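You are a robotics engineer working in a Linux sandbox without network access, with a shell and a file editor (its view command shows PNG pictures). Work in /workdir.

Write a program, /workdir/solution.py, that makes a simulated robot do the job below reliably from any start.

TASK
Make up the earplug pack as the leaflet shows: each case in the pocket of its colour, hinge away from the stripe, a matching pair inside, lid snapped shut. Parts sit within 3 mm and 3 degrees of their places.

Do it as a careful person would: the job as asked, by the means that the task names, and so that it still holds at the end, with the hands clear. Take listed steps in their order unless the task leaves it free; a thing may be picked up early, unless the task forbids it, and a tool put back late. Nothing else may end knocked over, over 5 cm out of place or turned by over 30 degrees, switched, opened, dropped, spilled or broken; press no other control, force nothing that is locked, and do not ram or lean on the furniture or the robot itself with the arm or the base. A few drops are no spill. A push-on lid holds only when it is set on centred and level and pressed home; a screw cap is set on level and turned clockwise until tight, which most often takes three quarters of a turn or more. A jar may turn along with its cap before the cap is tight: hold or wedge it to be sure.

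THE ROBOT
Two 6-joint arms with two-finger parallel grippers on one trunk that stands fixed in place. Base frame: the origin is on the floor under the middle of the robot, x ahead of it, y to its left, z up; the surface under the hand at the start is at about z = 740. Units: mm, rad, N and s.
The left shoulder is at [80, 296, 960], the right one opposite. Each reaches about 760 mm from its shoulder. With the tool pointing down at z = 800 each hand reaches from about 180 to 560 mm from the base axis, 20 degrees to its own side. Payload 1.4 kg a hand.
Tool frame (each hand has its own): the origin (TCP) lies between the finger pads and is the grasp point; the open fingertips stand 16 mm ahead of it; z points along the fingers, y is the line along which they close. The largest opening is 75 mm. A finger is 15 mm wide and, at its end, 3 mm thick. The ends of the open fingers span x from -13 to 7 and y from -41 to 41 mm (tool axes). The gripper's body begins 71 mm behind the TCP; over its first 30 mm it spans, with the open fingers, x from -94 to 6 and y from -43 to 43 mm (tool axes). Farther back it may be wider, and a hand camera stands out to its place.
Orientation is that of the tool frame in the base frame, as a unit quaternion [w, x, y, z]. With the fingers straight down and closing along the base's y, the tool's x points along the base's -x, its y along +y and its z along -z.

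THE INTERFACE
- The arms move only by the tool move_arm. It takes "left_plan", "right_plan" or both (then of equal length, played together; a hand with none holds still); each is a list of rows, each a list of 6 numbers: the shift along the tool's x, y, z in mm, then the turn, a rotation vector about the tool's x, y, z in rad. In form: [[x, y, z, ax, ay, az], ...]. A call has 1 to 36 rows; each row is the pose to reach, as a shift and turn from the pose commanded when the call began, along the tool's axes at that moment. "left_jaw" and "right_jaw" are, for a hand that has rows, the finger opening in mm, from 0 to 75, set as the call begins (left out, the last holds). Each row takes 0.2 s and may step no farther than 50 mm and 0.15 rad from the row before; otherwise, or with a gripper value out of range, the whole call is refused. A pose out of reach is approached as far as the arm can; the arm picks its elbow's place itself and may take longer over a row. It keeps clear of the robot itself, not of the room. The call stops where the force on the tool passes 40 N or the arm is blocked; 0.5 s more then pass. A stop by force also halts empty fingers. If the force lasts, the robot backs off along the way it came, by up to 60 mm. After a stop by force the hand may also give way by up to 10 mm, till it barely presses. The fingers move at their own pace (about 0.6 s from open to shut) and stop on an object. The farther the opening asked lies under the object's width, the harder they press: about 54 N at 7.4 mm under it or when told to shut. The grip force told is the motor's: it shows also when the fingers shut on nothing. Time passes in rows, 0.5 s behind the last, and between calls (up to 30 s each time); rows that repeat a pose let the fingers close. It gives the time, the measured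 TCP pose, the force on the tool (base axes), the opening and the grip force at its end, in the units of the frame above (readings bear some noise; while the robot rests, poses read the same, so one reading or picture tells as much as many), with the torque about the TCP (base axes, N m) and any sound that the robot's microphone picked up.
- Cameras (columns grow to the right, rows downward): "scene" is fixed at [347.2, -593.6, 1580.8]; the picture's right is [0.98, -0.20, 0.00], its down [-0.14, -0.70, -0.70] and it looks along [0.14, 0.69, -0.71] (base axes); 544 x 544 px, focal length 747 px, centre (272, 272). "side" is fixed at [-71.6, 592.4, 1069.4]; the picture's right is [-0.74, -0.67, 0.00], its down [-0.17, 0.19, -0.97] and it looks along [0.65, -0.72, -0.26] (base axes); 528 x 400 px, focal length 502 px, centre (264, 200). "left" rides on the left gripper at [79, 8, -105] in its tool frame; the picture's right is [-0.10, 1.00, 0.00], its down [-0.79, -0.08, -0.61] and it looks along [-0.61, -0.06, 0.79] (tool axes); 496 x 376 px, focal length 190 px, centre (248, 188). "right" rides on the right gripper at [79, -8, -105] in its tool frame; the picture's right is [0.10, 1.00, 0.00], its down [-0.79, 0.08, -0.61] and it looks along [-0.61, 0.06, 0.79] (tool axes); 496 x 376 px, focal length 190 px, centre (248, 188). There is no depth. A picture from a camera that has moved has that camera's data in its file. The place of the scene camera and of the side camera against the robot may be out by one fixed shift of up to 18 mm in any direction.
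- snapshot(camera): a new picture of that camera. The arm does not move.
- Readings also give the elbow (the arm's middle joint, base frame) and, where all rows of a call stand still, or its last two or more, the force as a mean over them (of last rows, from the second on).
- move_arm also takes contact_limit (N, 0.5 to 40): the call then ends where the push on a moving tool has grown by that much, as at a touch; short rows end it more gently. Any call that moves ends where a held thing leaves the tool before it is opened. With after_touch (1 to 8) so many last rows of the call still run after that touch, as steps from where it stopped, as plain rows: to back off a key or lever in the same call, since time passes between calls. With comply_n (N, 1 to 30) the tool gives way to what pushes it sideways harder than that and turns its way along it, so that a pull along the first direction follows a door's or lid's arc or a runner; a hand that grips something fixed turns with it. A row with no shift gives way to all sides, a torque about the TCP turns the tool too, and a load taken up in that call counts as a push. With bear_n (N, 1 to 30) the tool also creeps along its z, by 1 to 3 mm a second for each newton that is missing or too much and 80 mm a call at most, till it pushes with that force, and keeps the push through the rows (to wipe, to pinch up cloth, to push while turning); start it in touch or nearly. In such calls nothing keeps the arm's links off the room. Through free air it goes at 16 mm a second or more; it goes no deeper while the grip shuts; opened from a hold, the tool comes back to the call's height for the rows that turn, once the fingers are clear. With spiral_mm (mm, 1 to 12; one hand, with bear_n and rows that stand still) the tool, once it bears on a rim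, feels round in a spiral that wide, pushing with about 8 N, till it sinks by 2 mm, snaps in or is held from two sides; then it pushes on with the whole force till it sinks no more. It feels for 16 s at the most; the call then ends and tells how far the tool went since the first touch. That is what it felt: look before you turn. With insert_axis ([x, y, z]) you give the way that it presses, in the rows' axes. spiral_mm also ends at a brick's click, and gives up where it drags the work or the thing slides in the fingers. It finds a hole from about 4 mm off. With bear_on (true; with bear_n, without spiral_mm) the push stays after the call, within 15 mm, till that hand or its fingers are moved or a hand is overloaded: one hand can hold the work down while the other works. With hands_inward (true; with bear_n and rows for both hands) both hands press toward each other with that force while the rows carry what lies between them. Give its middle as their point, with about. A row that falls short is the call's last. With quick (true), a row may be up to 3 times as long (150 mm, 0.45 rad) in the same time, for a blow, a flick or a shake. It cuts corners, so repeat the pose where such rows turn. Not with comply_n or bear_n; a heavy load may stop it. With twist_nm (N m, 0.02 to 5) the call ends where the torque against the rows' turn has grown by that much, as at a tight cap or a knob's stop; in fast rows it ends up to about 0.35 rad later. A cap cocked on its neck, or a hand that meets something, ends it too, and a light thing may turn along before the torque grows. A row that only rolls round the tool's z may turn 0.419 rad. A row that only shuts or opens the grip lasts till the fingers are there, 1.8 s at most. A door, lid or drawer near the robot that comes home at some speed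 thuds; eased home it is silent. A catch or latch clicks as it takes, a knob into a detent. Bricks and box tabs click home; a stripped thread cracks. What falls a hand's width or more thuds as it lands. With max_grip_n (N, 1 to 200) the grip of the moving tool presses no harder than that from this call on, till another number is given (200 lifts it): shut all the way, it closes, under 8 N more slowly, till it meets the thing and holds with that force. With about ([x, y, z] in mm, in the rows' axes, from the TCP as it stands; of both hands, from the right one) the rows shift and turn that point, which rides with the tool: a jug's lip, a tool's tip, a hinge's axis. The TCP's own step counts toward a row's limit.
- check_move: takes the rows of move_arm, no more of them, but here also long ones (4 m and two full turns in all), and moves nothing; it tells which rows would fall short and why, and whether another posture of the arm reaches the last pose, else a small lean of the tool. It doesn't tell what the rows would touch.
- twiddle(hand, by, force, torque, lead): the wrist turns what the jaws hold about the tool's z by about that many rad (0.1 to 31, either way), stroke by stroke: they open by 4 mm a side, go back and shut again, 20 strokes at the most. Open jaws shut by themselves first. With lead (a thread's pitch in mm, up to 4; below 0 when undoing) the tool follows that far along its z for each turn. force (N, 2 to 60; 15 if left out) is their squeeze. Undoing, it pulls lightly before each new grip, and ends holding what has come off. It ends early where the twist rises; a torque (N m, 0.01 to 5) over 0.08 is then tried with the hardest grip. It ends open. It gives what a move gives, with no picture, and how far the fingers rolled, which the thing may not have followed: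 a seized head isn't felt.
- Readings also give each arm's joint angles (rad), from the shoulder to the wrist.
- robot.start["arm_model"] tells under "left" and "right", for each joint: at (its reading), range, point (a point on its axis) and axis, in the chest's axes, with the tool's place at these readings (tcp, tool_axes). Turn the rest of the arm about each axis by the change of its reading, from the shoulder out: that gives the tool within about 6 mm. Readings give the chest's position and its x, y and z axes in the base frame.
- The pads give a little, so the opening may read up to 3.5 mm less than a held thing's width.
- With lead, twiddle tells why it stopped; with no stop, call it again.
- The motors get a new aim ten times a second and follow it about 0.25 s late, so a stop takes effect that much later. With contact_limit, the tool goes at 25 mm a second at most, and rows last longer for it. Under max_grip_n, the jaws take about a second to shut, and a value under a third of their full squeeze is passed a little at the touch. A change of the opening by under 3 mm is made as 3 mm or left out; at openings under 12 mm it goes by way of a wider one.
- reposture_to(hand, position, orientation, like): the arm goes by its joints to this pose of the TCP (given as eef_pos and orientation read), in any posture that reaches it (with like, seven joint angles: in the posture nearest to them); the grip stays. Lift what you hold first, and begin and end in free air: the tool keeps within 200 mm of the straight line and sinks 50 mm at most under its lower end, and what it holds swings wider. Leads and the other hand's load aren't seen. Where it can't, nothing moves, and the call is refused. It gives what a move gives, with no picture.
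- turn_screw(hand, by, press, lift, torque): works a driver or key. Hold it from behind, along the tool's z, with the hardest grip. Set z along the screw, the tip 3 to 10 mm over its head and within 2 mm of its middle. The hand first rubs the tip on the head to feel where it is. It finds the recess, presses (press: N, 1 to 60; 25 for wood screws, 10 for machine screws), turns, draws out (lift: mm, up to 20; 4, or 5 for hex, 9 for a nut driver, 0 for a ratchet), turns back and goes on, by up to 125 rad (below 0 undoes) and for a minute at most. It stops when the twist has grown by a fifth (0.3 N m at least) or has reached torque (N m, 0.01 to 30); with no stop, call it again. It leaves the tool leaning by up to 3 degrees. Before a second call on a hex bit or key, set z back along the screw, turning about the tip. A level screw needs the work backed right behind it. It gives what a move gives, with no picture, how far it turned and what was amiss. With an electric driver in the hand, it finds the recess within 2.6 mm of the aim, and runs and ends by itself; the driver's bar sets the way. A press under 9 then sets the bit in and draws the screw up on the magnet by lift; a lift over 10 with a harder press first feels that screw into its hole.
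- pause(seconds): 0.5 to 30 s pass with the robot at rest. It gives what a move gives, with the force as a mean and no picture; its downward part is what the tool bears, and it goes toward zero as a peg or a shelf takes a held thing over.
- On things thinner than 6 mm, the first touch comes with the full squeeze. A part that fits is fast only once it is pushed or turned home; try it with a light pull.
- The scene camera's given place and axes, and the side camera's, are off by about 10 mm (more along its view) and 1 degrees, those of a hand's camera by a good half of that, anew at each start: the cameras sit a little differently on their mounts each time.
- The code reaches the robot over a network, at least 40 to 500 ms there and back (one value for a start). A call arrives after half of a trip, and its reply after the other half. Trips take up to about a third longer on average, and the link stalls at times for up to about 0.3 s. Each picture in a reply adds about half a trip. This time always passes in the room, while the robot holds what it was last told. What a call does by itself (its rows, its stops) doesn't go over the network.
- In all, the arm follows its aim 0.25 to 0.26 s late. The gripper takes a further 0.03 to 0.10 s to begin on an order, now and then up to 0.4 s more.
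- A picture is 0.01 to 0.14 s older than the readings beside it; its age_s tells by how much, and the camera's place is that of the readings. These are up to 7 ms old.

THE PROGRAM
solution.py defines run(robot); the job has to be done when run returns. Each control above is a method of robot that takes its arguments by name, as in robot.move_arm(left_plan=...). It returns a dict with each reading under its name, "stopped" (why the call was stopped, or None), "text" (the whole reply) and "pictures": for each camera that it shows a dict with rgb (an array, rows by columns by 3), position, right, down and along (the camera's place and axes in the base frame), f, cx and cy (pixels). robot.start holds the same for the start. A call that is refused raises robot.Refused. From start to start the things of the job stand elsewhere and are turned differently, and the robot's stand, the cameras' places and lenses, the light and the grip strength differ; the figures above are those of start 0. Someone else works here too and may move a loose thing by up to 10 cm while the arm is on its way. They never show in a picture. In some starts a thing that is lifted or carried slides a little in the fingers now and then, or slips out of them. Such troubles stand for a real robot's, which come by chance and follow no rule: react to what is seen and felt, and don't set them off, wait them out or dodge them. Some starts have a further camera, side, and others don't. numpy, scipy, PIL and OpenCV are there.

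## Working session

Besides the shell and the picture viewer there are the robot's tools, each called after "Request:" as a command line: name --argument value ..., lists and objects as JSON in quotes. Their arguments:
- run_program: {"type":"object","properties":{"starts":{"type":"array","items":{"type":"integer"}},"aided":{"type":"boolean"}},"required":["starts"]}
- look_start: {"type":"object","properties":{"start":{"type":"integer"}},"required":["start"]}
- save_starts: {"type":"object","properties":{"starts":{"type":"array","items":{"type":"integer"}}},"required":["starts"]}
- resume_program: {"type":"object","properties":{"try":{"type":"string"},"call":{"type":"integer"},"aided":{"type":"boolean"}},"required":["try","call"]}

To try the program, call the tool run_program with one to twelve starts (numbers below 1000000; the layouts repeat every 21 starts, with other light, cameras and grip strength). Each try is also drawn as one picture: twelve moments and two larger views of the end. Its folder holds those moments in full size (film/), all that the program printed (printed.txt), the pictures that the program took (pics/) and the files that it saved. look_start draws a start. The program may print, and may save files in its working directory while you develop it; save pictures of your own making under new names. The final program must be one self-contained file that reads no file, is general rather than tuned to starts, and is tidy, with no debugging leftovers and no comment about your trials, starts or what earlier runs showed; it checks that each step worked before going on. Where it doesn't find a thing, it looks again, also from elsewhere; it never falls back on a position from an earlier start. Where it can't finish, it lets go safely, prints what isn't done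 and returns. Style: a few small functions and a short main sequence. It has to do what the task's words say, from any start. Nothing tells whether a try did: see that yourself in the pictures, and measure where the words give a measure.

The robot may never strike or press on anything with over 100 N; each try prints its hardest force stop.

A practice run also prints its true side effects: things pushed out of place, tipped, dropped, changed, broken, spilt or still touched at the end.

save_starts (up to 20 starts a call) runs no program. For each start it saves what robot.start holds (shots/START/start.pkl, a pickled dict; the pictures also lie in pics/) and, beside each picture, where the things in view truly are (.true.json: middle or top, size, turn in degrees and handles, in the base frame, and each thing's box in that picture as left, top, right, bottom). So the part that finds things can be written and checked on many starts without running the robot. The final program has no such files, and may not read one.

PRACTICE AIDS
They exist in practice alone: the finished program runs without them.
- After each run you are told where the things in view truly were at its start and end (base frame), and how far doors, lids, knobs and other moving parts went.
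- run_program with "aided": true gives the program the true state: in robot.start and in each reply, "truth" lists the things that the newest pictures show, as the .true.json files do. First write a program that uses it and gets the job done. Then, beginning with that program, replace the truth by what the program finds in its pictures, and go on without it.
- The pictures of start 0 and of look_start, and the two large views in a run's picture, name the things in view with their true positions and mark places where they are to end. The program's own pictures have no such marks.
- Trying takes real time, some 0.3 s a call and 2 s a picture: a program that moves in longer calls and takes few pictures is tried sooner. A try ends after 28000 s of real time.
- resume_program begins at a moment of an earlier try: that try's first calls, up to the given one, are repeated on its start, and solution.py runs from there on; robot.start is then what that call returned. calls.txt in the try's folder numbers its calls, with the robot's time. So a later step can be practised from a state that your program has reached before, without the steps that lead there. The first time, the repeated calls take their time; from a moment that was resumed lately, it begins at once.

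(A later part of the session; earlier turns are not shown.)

```bash
cd /workdir && cat p1_geom.py p2_shapes.py p3_view.py
```

```text
"""Makes up the earplug pack: cases into their pockets, a pair of plugs into each, lids shut."""
from contextlib import suppress
from copy import copy
from dataclasses import dataclass, replace
from itertools import product

import cv2
import numpy as np
from scipy.spatial.transform import Rotation

cv2.setNumThreads(1)

# ---------------------------------------------------------------- poses (4 x 4 matrices, mm)


def turn(vector):
    return Rotation.from_rotvec(vector).as_matrix()


def turn_vector(matrix):
    return Rotation.from_matrix(matrix[:3, :3]).as_rotvec()


def pose(position=(0, 0, 0), axes=np.eye(3)):
    result = np.eye(4)
    result[:3, :3], result[:3, 3] = axes, position
    return result


def step_pose(step):
    """The pose that a shift and a rotation vector lead to."""
    return pose(step[:3], turn(step[3:6]))


def flat_pose(x, y, z, yaw=0.0):
    return pose((x, y, z), turn([0, 0, yaw]))


def inverse(frame):
    return pose(-frame[:3, :3].T @ frame[:3, 3], frame[:3, :3].T)


def apply(frame, points):
    return np.asarray(points, float) @ frame[:3, :3].T + frame[:3, 3]


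def shifted(frame, shift):
    return pose(frame[:3, 3] + shift, frame[:3, :3])


def at_height(frame, z):
    return shifted(frame, [0, 0, z - frame[2, 3]])


def yaw_of(frame):
    """The heading of a frame, judged by its y axis."""
    return np.arctan2(-frame[0, 1], frame[1, 1])


def hand_axes(lean, yaw=0.0, roll=0.0):
    """Fingers down and closing along y, leant outward, rolled about x and turned about z."""
    return turn([0, 0, yaw]) @ turn([roll, 0, 0]) @ turn([0, -lean, 0]) @ np.diag([-1.0, 1, -1])



# ---------------------------------------------------------------- shapes
# The board's frame has its origin in the middle of the board's top, with x towards the leaflet.
# A case has its origin under its middle and its hinge at +x; a plug has its tip at +x.

COLOURS = ("red", "yellow", "green", "blue")
BOARD_HEIGHT, TABLE = 751.0, -11.0
BOARD_HALF = np.array([109.3, 278.9])
TRAY_X, TRAY_HALF, TRAY_TOP = 30.0, np.array([33.25, 114.2]), 7.8
POCKET_X, POCKET_YS, POCKET_FLOOR = 35.0, (82.5, 27.5, -27.5, -82.5), 3.5
STRIPE_X = 5.9
LEAFLET_FOOT, LEAFLET_SLOPE = 135.0, 0.65
STANDS = np.array([(-72.0, side * (60.0 + 48 * k)) for side in (1, -1) for k in range(4)])
STAND_TOP, PLUG_ON_STAND, PLUG_RADIUS = 10.9, 14.5, 5.7
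CASE_HALF, CASE_HEIGHT, CASE_FLOOR, LID_DEPTH = 17.5, 10.3, 2.4, 5.7
HINGE = np.array([17.9, 0, CASE_HEIGHT])
LID_OPEN = np.radians(146.8)


def oblong(half_x, half_y, z, pieces=(1, 1)):
    """The corners of a level rectangle, clockwise from above, with its sides cut into pieces."""
    ends = np.array([(-half_x, -half_y, z), (-half_x, half_y, z), (half_x, half_y, z), (half_x, -half_y, z)])
    return np.vstack([np.linspace(ends[k - 1], ends[k], pieces[(k + 1) % 2], endpoint=False) for k in range(4)])


def rounded_square(half, radius, z):
    angles = np.radians([90 * quarter + 30 * k for quarter in range(4) for k in range(4)])
    centres = (half - radius) * np.repeat([(1, 1), (-1, 1), (-1, -1), (1, -1)], 4, axis=0)
    return np.column_stack([centres + radius * np.column_stack([np.cos(angles), np.sin(angles)]), np.full(16, z)])


def fixture_shape():
    """The board, tray, stripes and plug stands: corners, edges, what lies inside those, stands."""
    loops = [(oblong(*BOARD_HALF, 0, (14, 6)) - [0.4, 0, 0], "wood"),
             (oblong(*TRAY_HALF, TRAY_TOP, (6, 2)) + [TRAY_X, 0, 0], "white")]
    loops += [(oblong(4.97, 16.95, TRAY_TOP + 0.1) + [STRIPE_X, y, 0], "paint") for y in POCKET_YS]
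    corners, edges, inside = [], [], []
    for loop, material in loops:
        numbers = len(corners) + np.arange(len(loop))
        edges += zip(numbers, np.roll(numbers, -1))
        inside += [material] * len(loop)
        corners += list(loop)
    stands = len(corners) + np.arange(8 * len(STANDS)).reshape(-1, 8)
    for x, y in STANDS:
        corners += list(np.vstack([oblong(6.8, 9.3, z) for z in (0, STAND_TOP)]) + [x - 2.6, y, 0])
    return np.array(corners), np.array(edges), np.array(inside), stands


FIXTURE, FIXTURE_EDGES, FIXTURE_INSIDE, STAND_PARTS = fixture_shape()
TRAY_PART = np.unique(FIXTURE_EDGES[FIXTURE_INSIDE != "wood"])

# The coloured core of a case (its rims are nearly clear), then the lines where its light floors end.
CASE_BODY = np.vstack([rounded_square(16.9, 6.4, 1.5), rounded_square(15.6, 4.6, 11.3),
                       [(-17.5, -11, 10.25), (-17.5, 11, 10.25), (16.2, 9, 2), (16.2, -9, 2)]])
CASE_LID = np.vstack([rounded_square(17.1, 6.6, CASE_HEIGHT), rounded_square(17.1, 7.2, CASE_HEIGHT + 4.8),
                      [(-15.85, 9, CASE_HEIGHT + 5.5), (-15.85, -9, CASE_HEIGHT + 5.5)]])
CASE_LINES = np.array([(32, 33), (34, 35), (68, 69)])
PLUG = np.array([(x, radius * np.cos(angle), radius * np.sin(angle)) for angle in np.arange(16) * np.pi / 8
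                 for x, radius in ((-12.1, 4.4), (-10.5, 5.9), (-3.5, 5.6), (2.1, 5.3), (9.2, 4.3), (10.9, 2.9))])

# A finger's outline in the tool's frame: down its outer edge, over the tip and up its far edge.
FINGER = np.array([(6, 15.8, -32), (6, 11.6, -22), (6, 7.4, -12), (6, 5.3, -1), (6, 4.0, 6), (6, 2.8, 13), (6, 1.95, 16),
                   (6, 0, 16), (-5.2, 0, 16), (-10.8, 0, 10), (-17.1, 0, 3), (-22.5, 0, -5), (-37.5, 0, -28)]) + [0, 0.4, 0]
FINGER_ROOT = np.array([(6, 0, -12), (6, 7.8, -12), (-27, 0, -12), (6, 27, -55), (6, 0, -55), (-60, 0, -55)])
PALM = np.array([(x, y, z) for x in (-94, 6) for y in (-65, 65) for z in (-50, -75)])
HAND_CAMERA = np.array([(94, y, z) for y in (-20, 0, 20) for z in (-92, -118)])
FINGERTIP = np.array([6.0, 0, 16])


def both_fingers(corners, opening):
    finger = corners + [0, opening / 2, 0]
    return finger * [1, -1, 1], finger[::-1]


@dataclass(eq=False)
class Thing:
    """A case or a plug, and its pose on the board."""
    kind: str
    colour: str
    pose: np.ndarray
    lid: float = LID_OPEN
    lost: bool = False
    placed: bool = False

    def __str__(self):
        return f"{self.colour} {self.kind}"

    def parts(self):
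        return [np.arange(96)] if self.kind == "plug" else [np.arange(32), np.arange(36, 68)]

    def corners(self, lid_change=0.0):
        if self.kind == "plug":
            return PLUG
        return np.vstack([CASE_BODY, (CASE_LID - HINGE) @ turn([0, self.lid + lid_change, 0]).T + HINGE])


class Scene:
    """What is known of the board: its things, its pockets' colours, and how its tray has shifted."""

    def __init__(self):
        self.cases = {colour: Thing("case", colour, pose(), lost=True) for colour in COLOURS}
        self.plugs = {colour: [Thing("plug", colour, pose(), lost=True) for _ in range(2)] for colour in COLOURS}
        self.things = list(self.cases.values()) + sum(self.plugs.values(), [])
        self.pocket_ys, self.tray = {}, pose()

    def known(self, but=None):
        return [thing for thing in self.things if not thing.lost and thing is not but]

    def pocket(self, colour):
        return self.tray @ flat_pose(POCKET_X, self.pocket_ys[colour], POCKET_FLOOR)

# ---------------------------------------------------------------- pictures and outline fitting

TINTS = {"red": (3.0, 1.5), "yellow": (-1.5, -3.0), "green": (-3.5, -2.0), "blue": (-1.5, 2.5)}


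def ramp(value, low, high):
    return np.clip((value - low) / (high - low), 0, 1)


class View:
    """A picture, its camera's pose, and how much each pixel looks like each material."""

    def __init__(self, picture, gains=1.0):
        self.rgb = (picture["rgb"] * gains).astype(np.float32)
        self.focal = picture["f"]
        self.centre = np.array([picture["cx"], picture["cy"]]) - 0.5
        axes = np.column_stack([picture[name] for name in ("right", "down", "along")])
        self.camera = pose(picture["position"], Rotation.from_matrix(axes).as_matrix())
        self.hidden = np.zeros(self.rgb.shape[:2], np.uint8)
        soft = cv2.GaussianBlur(self.rgb, (0, 0), 0.7) + 3
        warm, cold = np.log(soft[..., 0] / soft[..., 1]), np.log(soft[..., 2] / soft[..., 1])
        light = soft.max(axis=2)
        lit = ramp(light, 10, 18)
        self.looks = {
            "red": ramp(warm, 0.6, 0.9) * ramp(cold, -1.3, -1.0) * lit,
            "yellow": ramp(cold, -0.8, -1.15) * ramp(warm, -0.1, 0.1) * ramp(warm, 0.85, 0.65) * lit,
            "green": ramp(warm, -0.1, -0.45) * ramp(warm + cold, -0.62, -0.9) * ramp(cold, 0.0, -0.2) * lit,
            "blue": ramp(cold, -0.05, 0.25) * ramp(warm, 0.1, -0.1) * lit,
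            "wood": ramp(warm - cold, 0.37, 0.55) * ramp(warm, 0.0, 0.12) * ramp(warm, 0.7, 0.55)
            * ramp(cold, -1.1, -0.85) * ramp(light, 20, 45),
            "white": ramp(np.hypot(warm - 0.09, cold + 0.12), 0.31, 0.17) * ramp(light, 35, 80),
            "dark": ramp(light, 85, 50),
            "light": 2.5 * np.log(light),
        }
        self.looks["paint"] = np.max([self.looks[colour] for colour in COLOURS], axis=0)
        for colour, (by_warm, by_cold) in TINTS.items():
            self.looks[colour + " tint"] = by_warm * warm + by_cold * cold

    def project(self, points):
        """Pixels of points given in the camera's frame."""
        return self.centre + self.focal * points[..., :2] / np.maximum(points[..., 2:], 5.0)

    def pixels(self, points):
        return self.project(apply(inverse(self.camera), points))

    def on_plane(self, pixels, height):
        """Where the rays of these pixels meet a level plane."""
        rays = np.insert((np.asarray(pixels) - self.centre) / self.focal, 2, 1.0, axis=-1)
        rays = rays @ self.camera[:3, :3].T
        return self.camera[:3, 3] + rays * (height - self.camera[2, 3]) / np.minimum(rays[..., 2:], -1e-3)

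    def shows(self, pixels):
        return sample(1 - self.hidden, pixels, cv2.INTER_NEAREST) > 0

    def cover(self, mask, points, margin):
        """Marks the outline of a convex body (camera frame) in a mask."""
        hull = np.round(cv2.convexHull(self.project(points).astype(np.float32))).astype(np.int32)
        cv2.fillConvexPoly(mask, hull, 1)
        if margin:
            cv2.polylines(mask, [hull], True, 1, 2 * margin)


def sample(image, pixels, how=cv2.INTER_LINEAR):
    spots = np.asarray(pixels, np.float32)
    values = cv2.remap(image, spots.reshape(len(spots), -1, 2), None, how)
    return values.reshape(spots.shape[:-1] + image.shape[2:])


def edge_points(view, corners, edges, spacing=3.0):
    """Spreads points over edges (pairs of corner numbers, the inside on their right in the picture).

    Gives each point's edge and its share of the way along it."""
    first, last = corners[edges[:, 0]], corners[edges[:, 1]]
    counts = np.ceil(np.linalg.norm(view.project(last) - view.project(first), axis=1) / spacing)
    counts = np.clip(counts, 1, 40).astype(int)
    which = np.repeat(np.arange(len(edges)), counts)
    rank = np.arange(len(which)) - np.repeat(np.cumsum(counts) - counts, counts)
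    ahead = np.minimum(first[which, 2], last[which, 2]) > 15
    return which[ahead], ((rank + 0.5) / counts[which])[ahead]


def find_edges(view, pixels, normals, inside, reach):
    """Seeks, along each normal, the edge at which the given material ends: its offset and trust."""
    steps = np.arange(-2 * reach - 6, 2 * reach + 7) / 2
    spots = pixels[:, None] + steps[:, None] * normals[:, None]
    along = 0.8 * normals[:, None, ::-1] * [1, -1]
    colour = sum(sample(view.rgb, spots + k * along) for k in (-1, 0, 1)) / 3
    look = np.zeros(spots.shape[:2])
    for name in set(inside):
        look[inside == name] = sample(view.looks[name], spots[inside == name])
    count = len(steps) - 12

    def at(values, *shifts):
        return sum(values[:, 6 + k:6 + k + count] for k in shifts) / len(shifts)

    within, beyond = at(colour, -3, -4), at(colour, 3, 4)
    change = at(colour, 1, 2) - at(colour, -1, -2)
    strength = np.linalg.norm(change / (within + beyond + 24), axis=2)
    pale = np.isin(inside, ("wood", "white"))[:, None]
    darker = ramp(within.sum(axis=2) / (beyond.sum(axis=2) + 1), 1.3, 1.9) * pale
    ends = at(look, -3, -4, -5) - at(look, 3, 4, 5) * (1 - darker)
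    seen = view.shows(spots)
    score = ends * np.sqrt(ramp(strength, 0.03, np.where(pale, 0.25, 0.5))) * (at(seen * 1.0, -4, 0, 4) == 1)
    best = np.argmax(score * (1 - 0.4 * (steps[6:-6] / reach) ** 2), axis=1)
    rows = np.arange(len(pixels))[:, None]
    near = colour[rows, best[:, None] + np.arange(2, 11)]
    span = near[:, -2:].mean(axis=1) - near[:, :2].mean(axis=1)
    slope = np.maximum(np.einsum("nkc,nc->nk", np.diff(near, axis=1), span), 0) ** 2 + 1e-9
    fine = slope @ (np.arange(8) - 3.5) / slope.sum(axis=1) / 2
    return steps[6:-6][best] + fine, ramp(score[rows[:, 0], best], 0.12, 0.5)


class Outline:
    """Points on the edges that a model shows in a view."""

    def __init__(self, view, corners, edges, inside, keep=None):
        which, share = edge_points(view, corners, edges)
        self.view, self.edges, self.share, self.inside = view, edges[which], share[:, None], inside[which]
        self.pixels = self.place(corners)
        ends = view.project(corners[self.edges])
        way = ends[:, 1] - ends[:, 0]
        self.normals = way[:, ::-1] * [1, -1] / (np.linalg.norm(way, axis=1, keepdims=True) + 1e-9)
        if len(which):
            good = view.shows(self.pixels) & (keep(self.pixels, which) if keep else True)
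            for name in ("edges", "share", "inside", "pixels", "normals"):
                setattr(self, name, getattr(self, name)[good])

    def place(self, corners):
        return self.view.project(corners[self.edges[:, 0]] * (1 - self.share) + corners[self.edges[:, 1]] * self.share)

    def best_shift(self, reach):
        """The shift in the picture that best brings the outline onto its materials' borders."""
        steps = np.arange(-reach, reach + 1, 2.0)
        shifts = np.stack(np.meshgrid(steps, steps), axis=-1).reshape(-1, 2)
        score = np.zeros(len(shifts))
        for name in set(self.inside) - {"light"}:
            chosen = np.flatnonzero(self.inside == name)[::2]
            spots, out = self.pixels[chosen] + shifts[:, None], 2.5 * self.normals[chosen]
            look = self.view.looks[name.split()[0]]
            gain = (sample(look, spots - out) - sample(look, spots + out)) * self.view.shows(spots + out)
            score += gain.sum(axis=1) * (2 if name == "paint" else 1)
        return shifts[np.argmax(score * (1 - 0.1 * (shifts ** 2).sum(axis=1) / reach ** 2))]


def fit(models, spread, reaches, search=0):
    """Fits numbers to the outlines seen. A model is (view, corners(numbers), outline(corners)).

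    The numbers start at zero and are held there by their spread. Gives them, the share of the
    outline that was found, and their remaining covariance."""
    spread = np.asarray(spread, float)
    numbers, share, information = np.zeros(len(spread)), 0.0, np.diag(spread ** -2.0)
    for reach in ([None] if search else []) + list(reaches):
        slopes, gaps, trusts, worths = [], [], [], []
        for view, corners, outline_of in models:
            outline = outline_of(corners(numbers))
            if len(outline.pixels) < 4:
                continue
            if reach is None:
                gap, trust = outline.normals @ outline.best_shift(search), np.ones(len(outline.pixels))
            else:
                gap, trust = find_edges(view, outline.pixels, outline.normals, outline.inside, reach)
            moved = [outline.place(corners(numbers + nudge)) - outline.pixels for nudge in np.diag(spread * 0.01)]
            slopes.append(np.einsum("knc,nc->nk", moved, outline.normals) / (spread * 0.01))
            gaps.append(gap), trusts.append(trust)
            worths.append(np.where(outline.inside == "light", 6.0 if (reach or 9) < 5 else 0.0, 1.0))
        if not gaps:
            return numbers, 0.0, np.diag(spread ** 2)
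        slope, gap, trust = np.vstack(slopes), np.concatenate(gaps), np.concatenate(trusts)
        change, scale = np.zeros(len(spread)), max(0.4, (reach or 20) / 4)
        for widen in (4, 2, 1, 1):
            miss = gap - slope @ change
            weight = trust * np.concatenate(worths) / (1 + (miss / (widen * scale)) ** 2) ** 2 / (2 * scale) ** 2
            information = slope.T * weight @ slope + np.diag(spread ** -2.0)
            change = np.linalg.solve(information, slope.T * weight @ gap - numbers / spread ** 2)
        numbers = numbers + change
        share = float(np.mean((trust > 0.3) & (np.abs(gap - slope @ change) < 1.0)))
    return numbers, share, np.linalg.inv(information)


def hull_edges(view, corners, numbers):
    hull = numbers[cv2.convexHull(view.project(corners[numbers]).astype(np.float32), returnPoints=False)[:, 0]]
    return np.column_stack([hull, np.roll(hull, -1)])


def body_outline(view, corners, parts, material, lines=()):
    """The outline of a body made of convex parts (lists of corner numbers), and its light borders."""
    hulls = [hull_edges(view, corners, part) for part in parts]
    owner = np.concatenate([np.full(len(hull), k) for k, hull in enumerate(hulls)] + [np.full(len(lines), -1)])

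    def outermost(pixels, which):
        good = np.ones(len(pixels), bool)
        for k, part in enumerate(parts if len(parts) > 1 else []):
            mask = np.zeros_like(view.hidden)
            view.cover(mask, corners[part], 2)
            good &= np.isin(owner[which], (k, -1)) | (sample(mask, pixels, cv2.INTER_NEAREST) == 0)
        return good

    return Outline(view, corners, np.vstack(hulls + list(lines)), np.where(owner < 0, "light", material), outermost)
```

```bash
cd /workdir && cat p4_find.py p5_arm.py
```

```text
# ---------------------------------------------------------------- finding things in a picture

GOOD_MATCH, CLEAR_MATCH = 0.57, 0.7
WOOD_HUE = np.array([1.31, 1.0, 0.63])


def hide_hand(view, mount, opening):
    to_camera = inverse(mount)
    for part in both_fingers(FINGER[2:-1], opening) + both_fingers(FINGER_ROOT, opening) + (PALM,):
        view.cover(view.hidden, apply(to_camera, part), 1)


def with_things_hidden(view, things):
    result = copy(view)
    result.hidden = view.hidden.copy()
    for thing in things:
        corners = apply(inverse(view.camera) @ thing.pose, thing.corners())
        for part in thing.parts() if corners[:, 2].min() > 20 else []:
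            view.cover(result.hidden, corners[part], 1)
    return result


def fit_mount(mount, shots):
    """Corrects the camera's pose on the hand by the fingers, seen in (view, opening) shots."""
    steps = np.column_stack([np.arange(len(FINGER) - 1), np.arange(1, len(FINGER))])
    edges = np.vstack([steps, steps + len(FINGER)])

    def model(view, opening):
        fingers = np.vstack(both_fingers(FINGER, opening))
        return (view, lambda numbers: apply(inverse(mount @ step_pose(numbers)), fingers),
                lambda corners: Outline(view, corners, edges, np.full(len(edges), "dark")))

    numbers, share, _ = fit([model(*shot) for shot in shots], [5, 5, 8, 0.008, 0.008, 0.008], [8, 6, 4, 3, 2], 20)
    return mount @ step_pose(numbers), share


def board_pattern(x, y):
    """How much wood, and how much paint, speaks for the board at these points of its frame."""
    def within(centre_x, centre_y, half):
        return (np.abs(x - centre_x) < half[0]) & (np.abs(y - centre_y) < half[1])

    wood = 2.0 * within(0, 0, BOARD_HALF) - within(0, 0, BOARD_HALF + 30) - 4.0 * within(TRAY_X, 0, TRAY_HALF)
    paint = sum(6.0 * within(STRIPE_X, pocket_y, (9, 20)) for pocket_y in POCKET_YS)
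    return wood, paint


def rough_board_pose(view):
    """Where the board lies in the frame that the view's camera is given in."""
    cell = 5.0
    xs, ys = np.arange(0, 1000, cell), np.arange(-750, 750, cell)
    points = np.stack(np.meshgrid(xs, ys, [BOARD_HEIGHT], indexing="ij"), axis=-1)[:, :, 0]
    pixels = view.pixels(points)
    seen = view.shows(pixels) & (apply(inverse(view.camera), points)[..., 2] > 50)
    maps = [(2 * sample(view.looks["wood"], pixels) - 1) * seen, sample(view.looks["paint"], pixels) * seen]
    x, y = np.meshgrid(np.arange(-54, 55) * cell, np.arange(-70, 71) * cell, indexing="ij")
    found = []
    for yaw in np.radians(np.arange(-30, 31, 3)):
        pattern = board_pattern(x * np.cos(yaw) + y * np.sin(yaw), y * np.cos(yaw) - x * np.sin(yaw))
        score = sum(cv2.matchTemplate(layer, weights.astype(np.float32), cv2.TM_CCORR) for layer, weights in zip(maps, pattern))
        row, column = np.unravel_index(np.argmax(score), score.shape)
        found.append((score.max(), xs[row + 54], ys[column + 70], yaw))
    _, x, y, yaw = max(found)
    return flat_pose(x, y, BOARD_HEIGHT, yaw)


def white_balance(view):
    """The gains that give the board's wood its usual hue in a view that is placed on the board."""
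    pixels = view.pixels([(x, y, 0) for x in (-100, -45, -30, -15, 95) for y in range(-260, 261, 8)])
    wood = np.median(sample(view.rgb, pixels)[view.shows(pixels)], axis=0)
    return np.clip(WOOD_HUE * wood[1] / wood, 0.8, 1.25)


def tray_step(numbers):
    return flat_pose(numbers[0], numbers[1], 0, numbers[2])


def fit_camera(view, tray, root, doubt):
    """Fits six numbers for the camera (root makes a step of them) and three for the tray's shift."""
    def corners_for(numbers):
        corners = FIXTURE.copy()
        corners[TRAY_PART] = apply(tray @ tray_step(numbers[6:]), corners[TRAY_PART])
        return apply(inverse(view.camera @ step_pose(root @ numbers[:6])), corners)

    def outline_of(corners):
        stands = [hull_edges(view, corners, part)[:, ::-1] for part in STAND_PARTS if corners[part, 2].min() > 20]
        edges = np.vstack([FIXTURE_EDGES] + stands)
        return Outline(view, corners, edges, np.append(FIXTURE_INSIDE, ["wood"] * (len(edges) - len(FIXTURE_EDGES))))

    reaches = [reach for reach in (14, 10, 8, 6) if reach < 2 * doubt] + [5, 3, 2]
    return fit([(view, corners_for, outline_of)], [1] * 6 + [0.3, 0.3, 0.002], reaches, 30 if doubt > 6 else 0)


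def overlap(view, thing):
    """The share of a thing's outline that its colour fills, less the share that spills round it."""
    corners = apply(inverse(view.camera) @ thing.pose, thing.corners())
    if corners[:, 2].min() < 20:
        return 0.0
    inner, outer = np.zeros_like(view.hidden), np.zeros_like(view.hidden)
    for part in thing.parts():
        view.cover(inner, corners[part], 0)
        view.cover(outer, corners[part], 4)
    look, seen = view.looks[thing.colour], view.hidden == 0
    inside, around = (inner > 0) & seen, (outer > inner) & seen
    return float((look[inside].sum() - look[around].sum()) / max(inside.sum(), 30))


def fit_thing(views, thing, spread, search=0):
    """Fits a thing's pose and lid; spread tells how far each may be off. Gives it and its share."""
    def model(view):
        start = inverse(view.camera) @ thing.pose
        x, y, z = inverse(start)[:3, 3]
        from_front = thing.kind == "case" and -x > abs(y) and z > 0.35 * np.hypot(x, y)
        lines = CASE_LINES[:3 if thing.lid > 2 else 2 if thing.lid > 1.2 else 0] if from_front else []
        return (view, lambda numbers: apply(start @ step_pose(numbers), thing.corners(numbers[6])),
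                lambda corners: body_outline(view, corners, thing.parts(), thing.colour + " tint", lines))

    reaches = [6, 4, 3, 2] if search else [4, 3, 2]
    numbers, share, _ = fit([model(view) for view in views], np.maximum(spread, 1e-4), reaches, search)
    return replace(thing, pose=thing.pose @ step_pose(numbers), lid=thing.lid + numbers[6]), share


def rest_height(kind, x, y):
    """The height of the origin of a thing that lies at this place."""
    lift = PLUG_RADIUS if kind == "plug" else 0.0
    to_pocket = max(abs(x - POCKET_X), min(abs(y - pocket_y) for pocket_y in POCKET_YS))
    if kind == "plug" and np.all(np.abs(STANDS - [x, y]) < [10, 8], axis=1).any():
        return PLUG_ON_STAND
    if to_pocket < (14 if kind == "plug" else 2.5):
        return POCKET_FLOOR + (CASE_FLOOR + lift if kind == "plug" else 0)
    if np.all(np.abs([x - TRAY_X, y]) < TRAY_HALF):
        return TRAY_TOP + lift
    return lift + (0.0 if np.all(np.abs([x, y]) < BOARD_HALF) else TABLE)


def fit_lying(view, thing, search=0):
    """Fits a thing that lies level. Gives it and how well it matches the picture."""
    thing, share = fit_thing([view], thing, [6, 6, 0, 0, 0, 0.2, 0.005], search)
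    return thing, (2 * share + overlap(view, thing)) / 3


def guesses(view, kind, colour, pixel):
    """Ways in which a thing could lie so that the middle of its colour shows at a pixel."""
    middle = np.array([17.0, 0, 10] if kind == "case" else [-1.0, 0, 0])
    places = [(*STANDS[0],), (POCKET_X, POCKET_YS[0]), (STRIPE_X, 0), (-50, 0), (-200, 0)]
    for height, yaw in product({rest_height(kind, *place) for place in places}, np.radians(np.arange(0, 360, 20))):
        x, y, _ = view.on_plane(pixel, height + middle[2]) - turn([0, 0, yaw]) @ middle
        if rest_height(kind, x, y) == height:
            yield Thing(kind, colour, flat_pose(x, y, height, yaw))


def on_stand(thing):
    return thing.pose[2, 3] > STAND_TOP and np.abs(STANDS - thing.pose[:2, 3]).max(axis=1).min() < 2.5 and abs(yaw_of(thing.pose)) < 0.3


def spot_things(view, kind, colour):
    """All things of a kind and colour that a view shows, each with how well it matches."""
    mask = (view.looks[colour] > 0.4) & (view.hidden == 0)
    mask = cv2.morphologyEx(mask.astype(np.uint8), cv2.MORPH_CLOSE, np.ones((3, 3)))
    _, _, sizes, middles = cv2.connectedComponentsWithStats(mask)
    smallest, largest = (700, 4000) if kind == "case" else (50, 520)
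    found = []
    for size, pixel in zip(sizes[1:, cv2.CC_STAT_AREA], middles[1:]):
        point = view.on_plane(pixel, TRAY_TOP)
        area = size * (apply(inverse(view.camera), point)[2] / view.focal) ** 2
        on_stripe = abs(point[0] - STRIPE_X) < 4 and min(abs(point[1] - y) for y in POCKET_YS) < 6
        if smallest < area < largest and -220 < point[0] < 135 and abs(point[1] - view.camera[1, 3]) < 170 and not on_stripe:
            ranked = sorted(guesses(view, kind, colour, pixel), key=lambda guess: -overlap(view, guess))
            fits = [fit_lying(view, guess) for guess in ranked[:4]]
            found += sorted(fits, key=lambda fitted: -fitted[1] - 0.15 * on_stand(fitted[0]))[:1]
    return found


def sight(view, thing, scene):
    """Finds a thing in a view, at its last place or else anywhere. Tells whether it is there."""
    view = with_things_hidden(view, [other for other in scene.known(but=thing) if other.colour == thing.colour])
    found = [] if thing.lost else [fit_lying(view, thing)]
    if not found or found[0][1] < CLEAR_MATCH:
        found += spot_things(view, thing.kind, thing.colour)
    best, match = max(found + [(thing, 0.0)], key=lambda fitted: fitted[1])
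    thing.pose, thing.lost = best.pose if match > GOOD_MATCH else thing.pose, match <= GOOD_MATCH
    return not thing.lost


def stripes_in(view):
    """The pockets whose stripes a view shows, by colour."""
    found = {}
    for y, colour in product(POCKET_YS, COLOURS):
        pixels = view.pixels([(STRIPE_X, y + shift, TRAY_TOP) for shift in np.linspace(-12, 12, 9)])
        if np.mean(sample(view.looks[colour], pixels) * view.shows(pixels)) > 0.5:
            found[colour] = y
    return found


def plugs_in(view, pocket):
    """How far to the left of a case's middle each plug in it lies, told by the plug's dark grooves."""
    ys = np.arange(-15, 15.1, 0.5)
    spots = np.stack(np.meshgrid(np.arange(-9, 14, 0.5), ys, [CASE_FLOOR + 1.5 * PLUG_RADIUS], indexing="ij"), axis=-1)
    light = np.log(sample(view.rgb.max(axis=2), view.pixels(apply(pocket, spots[:, :, 0]))) + 3)
    grooves = cv2.morphologyEx(cv2.GaussianBlur(light, (0, 0), 1), cv2.MORPH_BLACKHAT, np.ones((11, 1)))
    score = np.convolve(grooves.mean(axis=0), np.ones(15) / 15, "same") * (np.abs(ys) < 12)
    least, found = max(0.045, score.max() / 2.5), []
    while score.max() > least:
        found.append(ys[np.argmax(score)])
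        score[np.abs(ys - found[-1]) < 10] = 0
    return found


# ---------------------------------------------------------------- the arms

JOINTS = [0, 1, 3, 4, 5, 6]
# How far each joint trails its command, when turning backward and forward.
FRICTION = np.array([(6.8, 32.5, 16, 15.5, 12, 11.5), (7.4, 25, 13, 13.5, 14, 12)]) * 1e-3
SCATTER = np.array([2, 4.5, 9, 5.5, 2, 2]) * 1e-3  # how far from its goal a joint that has moved comes to rest
STIFFNESS = np.array([80, 80, 80, 20, 20, 10]) * 1e3  # N mm per rad
SHOULDER = np.eye(6)[1]
JOINT_DOUBT, BOARD_DOUBT = [0.015, 0.02, 0.02, 0.05, 0.05, 0.05], [30, 30, 8, 0.015, 0.015, 0.06]


class Trouble(Exception):
    """A step did not work out."""


def difference(target, frame):
    """The shift and the rotation vector that lead from a frame to a target."""
    return np.append(target[:3, 3] - frame[:3, 3], turn_vector(target[:3, :3] @ frame[:3, :3].T))


def moved_by(frame, change):
    return pose(frame[:3, 3] + change[:3], turn(change[3:]) @ frame[:3, :3])


class Chain:
    """An arm's kinematics in the base frame."""

    def __init__(self, model, chest):
        self.home, self.limits = np.array(model["at"])[JOINTS], np.array(model["range"])[JOINTS]
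        self.limits[2, 0] = 0.3
        self.points = np.array(model["point"])[JOINTS] + chest
        self.axes = np.array(model["axis"])[JOINTS]
        self.axes /= np.linalg.norm(self.axes, axis=1, keepdims=True)
        self.end = pose(np.add(model["tcp"], chest), Rotation.from_matrix(np.transpose(model["tool_axes"])).as_matrix())

    def tool(self, joints):
        return self.tool_and_slopes(joints)[0]

    def tool_and_slopes(self, joints):
        frame, axes, points = np.eye(4), [], []
        for axis, point, rotation in zip(self.axes, self.points, turn(self.axes * (joints - self.home)[:, None])):
            axes.append(frame[:3, :3] @ axis), points.append(apply(frame, point))
            frame = frame @ pose(point - rotation @ point, rotation)
        tool = frame @ self.end
        return tool, np.hstack([np.cross(axes, tool[:3, 3] - points), axes]).T

    def load(self, joints):
        """The joints' friction against its usual size: the shoulder's grows with the wrist's reach."""
        lifts = self.tool_and_slopes(joints)[1][2]
        return 1 + SHOULDER * (lifts[3] - lifts[1] - 450) / 490

    def solve(self, target, joints):
        """The joint angles for a pose, sought from the given ones, and how far they miss it."""
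        weights = np.array([1, 1, 1, 200, 200, 200.0])
        for _ in range(30):
            tool, slopes = self.tool_and_slopes(joints)
            miss, slopes = difference(target, tool) * weights, slopes * weights[:, None]
            if np.linalg.norm(miss) < 0.02:
                break
            step = np.linalg.solve(slopes.T @ slopes + 4 * np.eye(6), slopes.T @ miss)
            joints = np.clip(joints + step * min(1, 0.4 / np.abs(step).max()), *self.limits.T)
        return joints, np.linalg.norm(miss)


class Arm:
    """One arm, steered by where its fingertips truly are on the board.

    A Kalman filter learns the errors of the joint readings and of the board's pose from each
    picture of the hand's camera."""

    def __init__(self, robot, side, scene):
        self.robot, self.side, self.scene, self.reading = robot, side, scene, robot.start
        self.friction, self.gains = FRICTION.copy(), np.ones(3)
        self.parked, self.sees_board, self.clicks = False, False, 0
        self.sign = 1 if side == "left" else -1
        self.chain = Chain(robot.start["arm_model"][side], robot.start["chest position"])
        self.aim = self.chain.tool(self.joints)
        camera = View(robot.start["pictures"][side]).camera
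        self.mount, self.tool_from_camera = inverse(self.aim) @ camera, apply(inverse(camera), robot.start[side + "_eef_pos"])
        self.board, self.errors, self.residue = np.eye(4), np.zeros(12), np.zeros(6)
        self.doubt = np.diag(JOINT_DOUBT + BOARD_DOUBT) ** 2

    @property
    def joints(self):
        return np.array(self.reading[self.side + "_joint angles"])[JOINTS]

    @property
    def opening(self):
        return self.reading[self.side + "_gripper_width"]

    @property
    def tips(self):
        """The frame between the fingertips' lowest corners, on the board."""
        return moved_by(self.tips_for(self.joints, self.errors), self.residue)

    def tips_for(self, joints, errors):
        return inverse(self.board @ step_pose(errors[6:])) @ self.chain.tool(joints + errors[:6]) @ pose(FINGERTIP)

    def joints_for(self, tips, near):
        tool = self.board @ step_pose(self.errors[6:]) @ moved_by(tips, -self.residue) @ pose(-FINGERTIP)
        joints, miss = self.chain.solve(tool, near + self.errors[:6])
        return joints - self.errors[:6], miss

    def slopes(self, joints):
        """How the fingertips' frame shifts and turns with each joint."""
        here = self.tips_for(joints, self.errors)
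        return np.column_stack([difference(self.tips_for(joints + nudge, self.errors), here) for nudge in np.eye(6) * 1e-4]) * 1e4

    def reaches(self, tips, straightest_elbow):
        if abs(yaw_of(tips)) > 2.3:
            return False
        joints, miss = self.joints_for(tips, np.array([0, 0.6, 1.5, 0.7, 1.57, 0]))
        room = np.minimum(joints - self.chain.limits[:, 0], self.chain.limits[:, 1] - joints)
        return miss < 0.5 and room.min() > 0.05 and joints[2] > straightest_elbow

    def note(self, reading):
        self.reading = reading
        self.clicks += "click" in str(reading.get("heard"))

    def play(self, commands, opening=None, **options):
        """Sends rows of joint commands, as the poses that they stand for."""
        poses = [self.aim]
        for command in commands:
            last, target = poses[-1], self.chain.tool(np.clip(command, *self.chain.limits.T))
            change = difference(target, last)
            count = int(max(np.linalg.norm(change[:3]) / 48, np.linalg.norm(change[3:]) / 0.145)) + 1
            poses += [moved_by(last, change * (k + 1) / count) for k in range(count)]
        if opening is not None:
            options[self.side + "_jaw"] = float(np.clip(opening, 0, 75))
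        for first in range(1, len(poses), 36):
            rows = poses[first:first + 36]
            steps = [inverse(self.aim) @ target for target in rows]
            options[self.side + "_plan"] = [[*step[:3, 3], *turn_vector(step)] for step in steps]
            self.parked = False
            self.note(self.robot.move_arm(**options))
            self.aim = self.chain.tool(self.joints) if self.reading["stopped"] else rows[-1]
            if self.reading["stopped"]:
                raise Trouble(f"the {self.side} arm stopped: {self.reading['stopped']}")

    def follow(self, path, touching=False, **options):
        """Runs along joint angles, leading each moving joint by what friction holds it back."""
        path = np.vstack([self.joints, path])
        ways = np.clip(np.diff(path, axis=0) / 0.0003, -1, 1)
        lead = ways * np.where(ways > 0, self.friction[1], self.friction[0]) * [self.chain.load(joints) for joints in path[1:]]
        rows = path[1:] + lead
        self.play([path[0] + 0.8 * lead[0], *rows, rows[-1], rows[-1], path[-1]], **options)
        short = np.clip((path[-1] - self.joints) * ways[-1], -0.008, 0.008) * (np.abs(ways[-1]) == 1) * (not touching)
        self.friction[(ways[-1] > 0) * 1, np.arange(6)] += 0.35 * short
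        self.friction = np.clip(self.friction, 0.6 * FRICTION, 1.5 * FRICTION)

    def trace(self, poses, **options):
        """Takes the fingertips through poses that lie close together."""
        joints, path = self.joints, []
        for target in poses:
            joints, miss = self.joints_for(target, joints)
            path.append(joints)
        if miss > 3:
            raise Trouble(f"the {self.side} arm can't reach there")
        self.follow(path, **options)

    def go(self, target, pace=20.0, **options):
        """Takes the fingertips to a pose along a straight line, at about pace mm a row."""
        change = difference(target, self.tips)
        count = int(np.clip(max(np.linalg.norm(change[:3]) / pace, np.linalg.norm(change[3:]) / 0.05) + 1, 2, 32))
        shares = (1 - np.cos(np.linspace(0, np.pi, count + 1)[1:])) / 2
        self.trace([moved_by(self.tips, change * share) for share in shares], **options)

    def nudge(self, change, weights):
        """Makes a small change of pose with just those joints whose scatter is worth it."""
        slopes, wanted = weights @ self.slopes(self.joints), weights @ change
        choices = []
        for used in list(product((0, 1), repeat=6))[1:]:
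            part = slopes * used
            step = np.linalg.solve(part.T @ part + 400 * np.eye(6), part.T @ wanted)
            choices.append((np.sum((wanted - part @ step) ** 2) + 0.4 * np.sum((SCATTER * part) ** 2), step))
        step = min(choices, key=lambda choice: choice[0])[1]
        self.follow(self.joints + np.outer([0.5, 1], step))

    def swing(self, joints):
        """How the fingertips' frame changes with each millimetre that the shoulder alone raises it."""
        change = self.slopes(joints) @ SHOULDER
        return change / change[2]

    def lower(self, depth):
        """Lowers the fingertips by the shoulder alone, so that the other joints add no scatter."""
        step = -depth * SHOULDER / (self.slopes(self.joints)[2] @ SHOULDER)
        count = int(abs(depth) / 3) + 1
        self.follow(self.joints + np.outer(np.arange(1, count + 1) / count, step), touching=True)

    def press(self, force):
        """Presses straight down on what the fingertips touch, then eases off."""
        strain = self.slopes(self.joints)[2] * -force / STIFFNESS
        self.play(self.joints + np.outer([0.25, 0.5, 0.7, 0.85, 1, 1, 1, 0.7, 0.35, 0], strain))

    def set_fingers(self, opening, rows=3, **options):
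        self.play([self.joints] * rows, opening, **options)

    def snapshot(self):
        """Takes a picture that goes with the readings: where the arm has crept on, both are taken anew."""
        for _ in range(3):
            view = View(self.robot.snapshot(camera=self.side)["pictures"][self.side], self.gains)
            read = np.array(self.reading[self.side + "_eef_pos"])
            if np.linalg.norm(apply(view.camera, self.tool_from_camera) - read) < 1.8:
                break
            self.note(self.robot.pause(seconds=0.5))
            if np.linalg.norm(self.reading[self.side + "_eef_pos"] - read) < 0.6:
                break
        return view

    def camera_for(self, errors):
        return self.tips_for(self.joints, errors) @ pose(-FINGERTIP) @ self.mount

    def find_mount(self):
        """Finds the camera's place on the hand from the fingers, seen at two openings."""
        shots = [(self.snapshot(), self.opening)]
        self.set_fingers(75)
        mount, share = fit_mount(self.mount, shots + [(self.snapshot(), self.opening)])
        if share < 0.4:
            raise Trouble(f"the {self.side} camera doesn't find the fingers")
        self.mount = mount

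    def find_board(self):
        """Finds the board afresh, wherever it lies in the camera's view."""
        self.board, self.errors[6:], self.residue = np.eye(4), 0, np.zeros(6)
        self.doubt = np.diag(JOINT_DOUBT + BOARD_DOUBT) ** 2
        view = self.snapshot()
        hide_hand(view, self.mount, self.opening)
        view.camera = self.camera_for(self.errors)
        self.board = rough_board_pose(view)
        self.gains = self.gains * white_balance(self.look(view))

    def look(self, view=None):
        """Takes a picture and finds the hand's place from it. Gives it, placed on the board."""
        view = view or self.snapshot()
        hide_hand(view, self.mount, self.opening)
        view.camera = self.camera_for(self.errors)
        steps = [inverse(view.camera) @ self.camera_for(self.errors + nudge) for nudge in np.eye(12) * 1e-4]
        slopes = np.array([[*step[:3, 3], *turn_vector(step)] for step in steps]).T * 1e4
        passing = slopes[:, :6] @ slopes[:, :6].T * 1.2e-3 ** 2 + np.diag([0.4, 0.4, 0.4, 0.002, 0.002, 0.002]) ** 2
        root = np.linalg.cholesky(slopes @ self.doubt @ slopes.T + passing)
        doubt = 3 * np.linalg.norm(root * np.array([1.5, 1.5, 0.5, 190, 190, 100])[:, None]) / np.sqrt(2)
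        numbers, share, remaining = fit_camera(with_things_hidden(view, self.scene.known()), self.scene.tray, root, doubt)
        self.sees_board = share > 0.45
        if not self.sees_board:
            raise Trouble(f"the {self.side} camera doesn't find the board")
        self.scene.tray = self.scene.tray @ tray_step(numbers[6:])
        numbers, remaining = numbers[:6], remaining[:6, :6]
        gain = self.doubt @ slopes.T @ np.linalg.inv(root).T
        self.errors = self.errors + gain @ numbers
        self.doubt = self.doubt - gain @ (np.eye(6) - remaining) @ gain.T + np.diag([4e-4] * 6 + [0.1] * 3 + [0] * 3) ** 2
        view.camera = view.camera @ step_pose(root @ numbers)
        self.residue = difference(view.camera @ inverse(self.mount) @ pose(FINGERTIP), self.tips_for(self.joints, self.errors))
        return view
```

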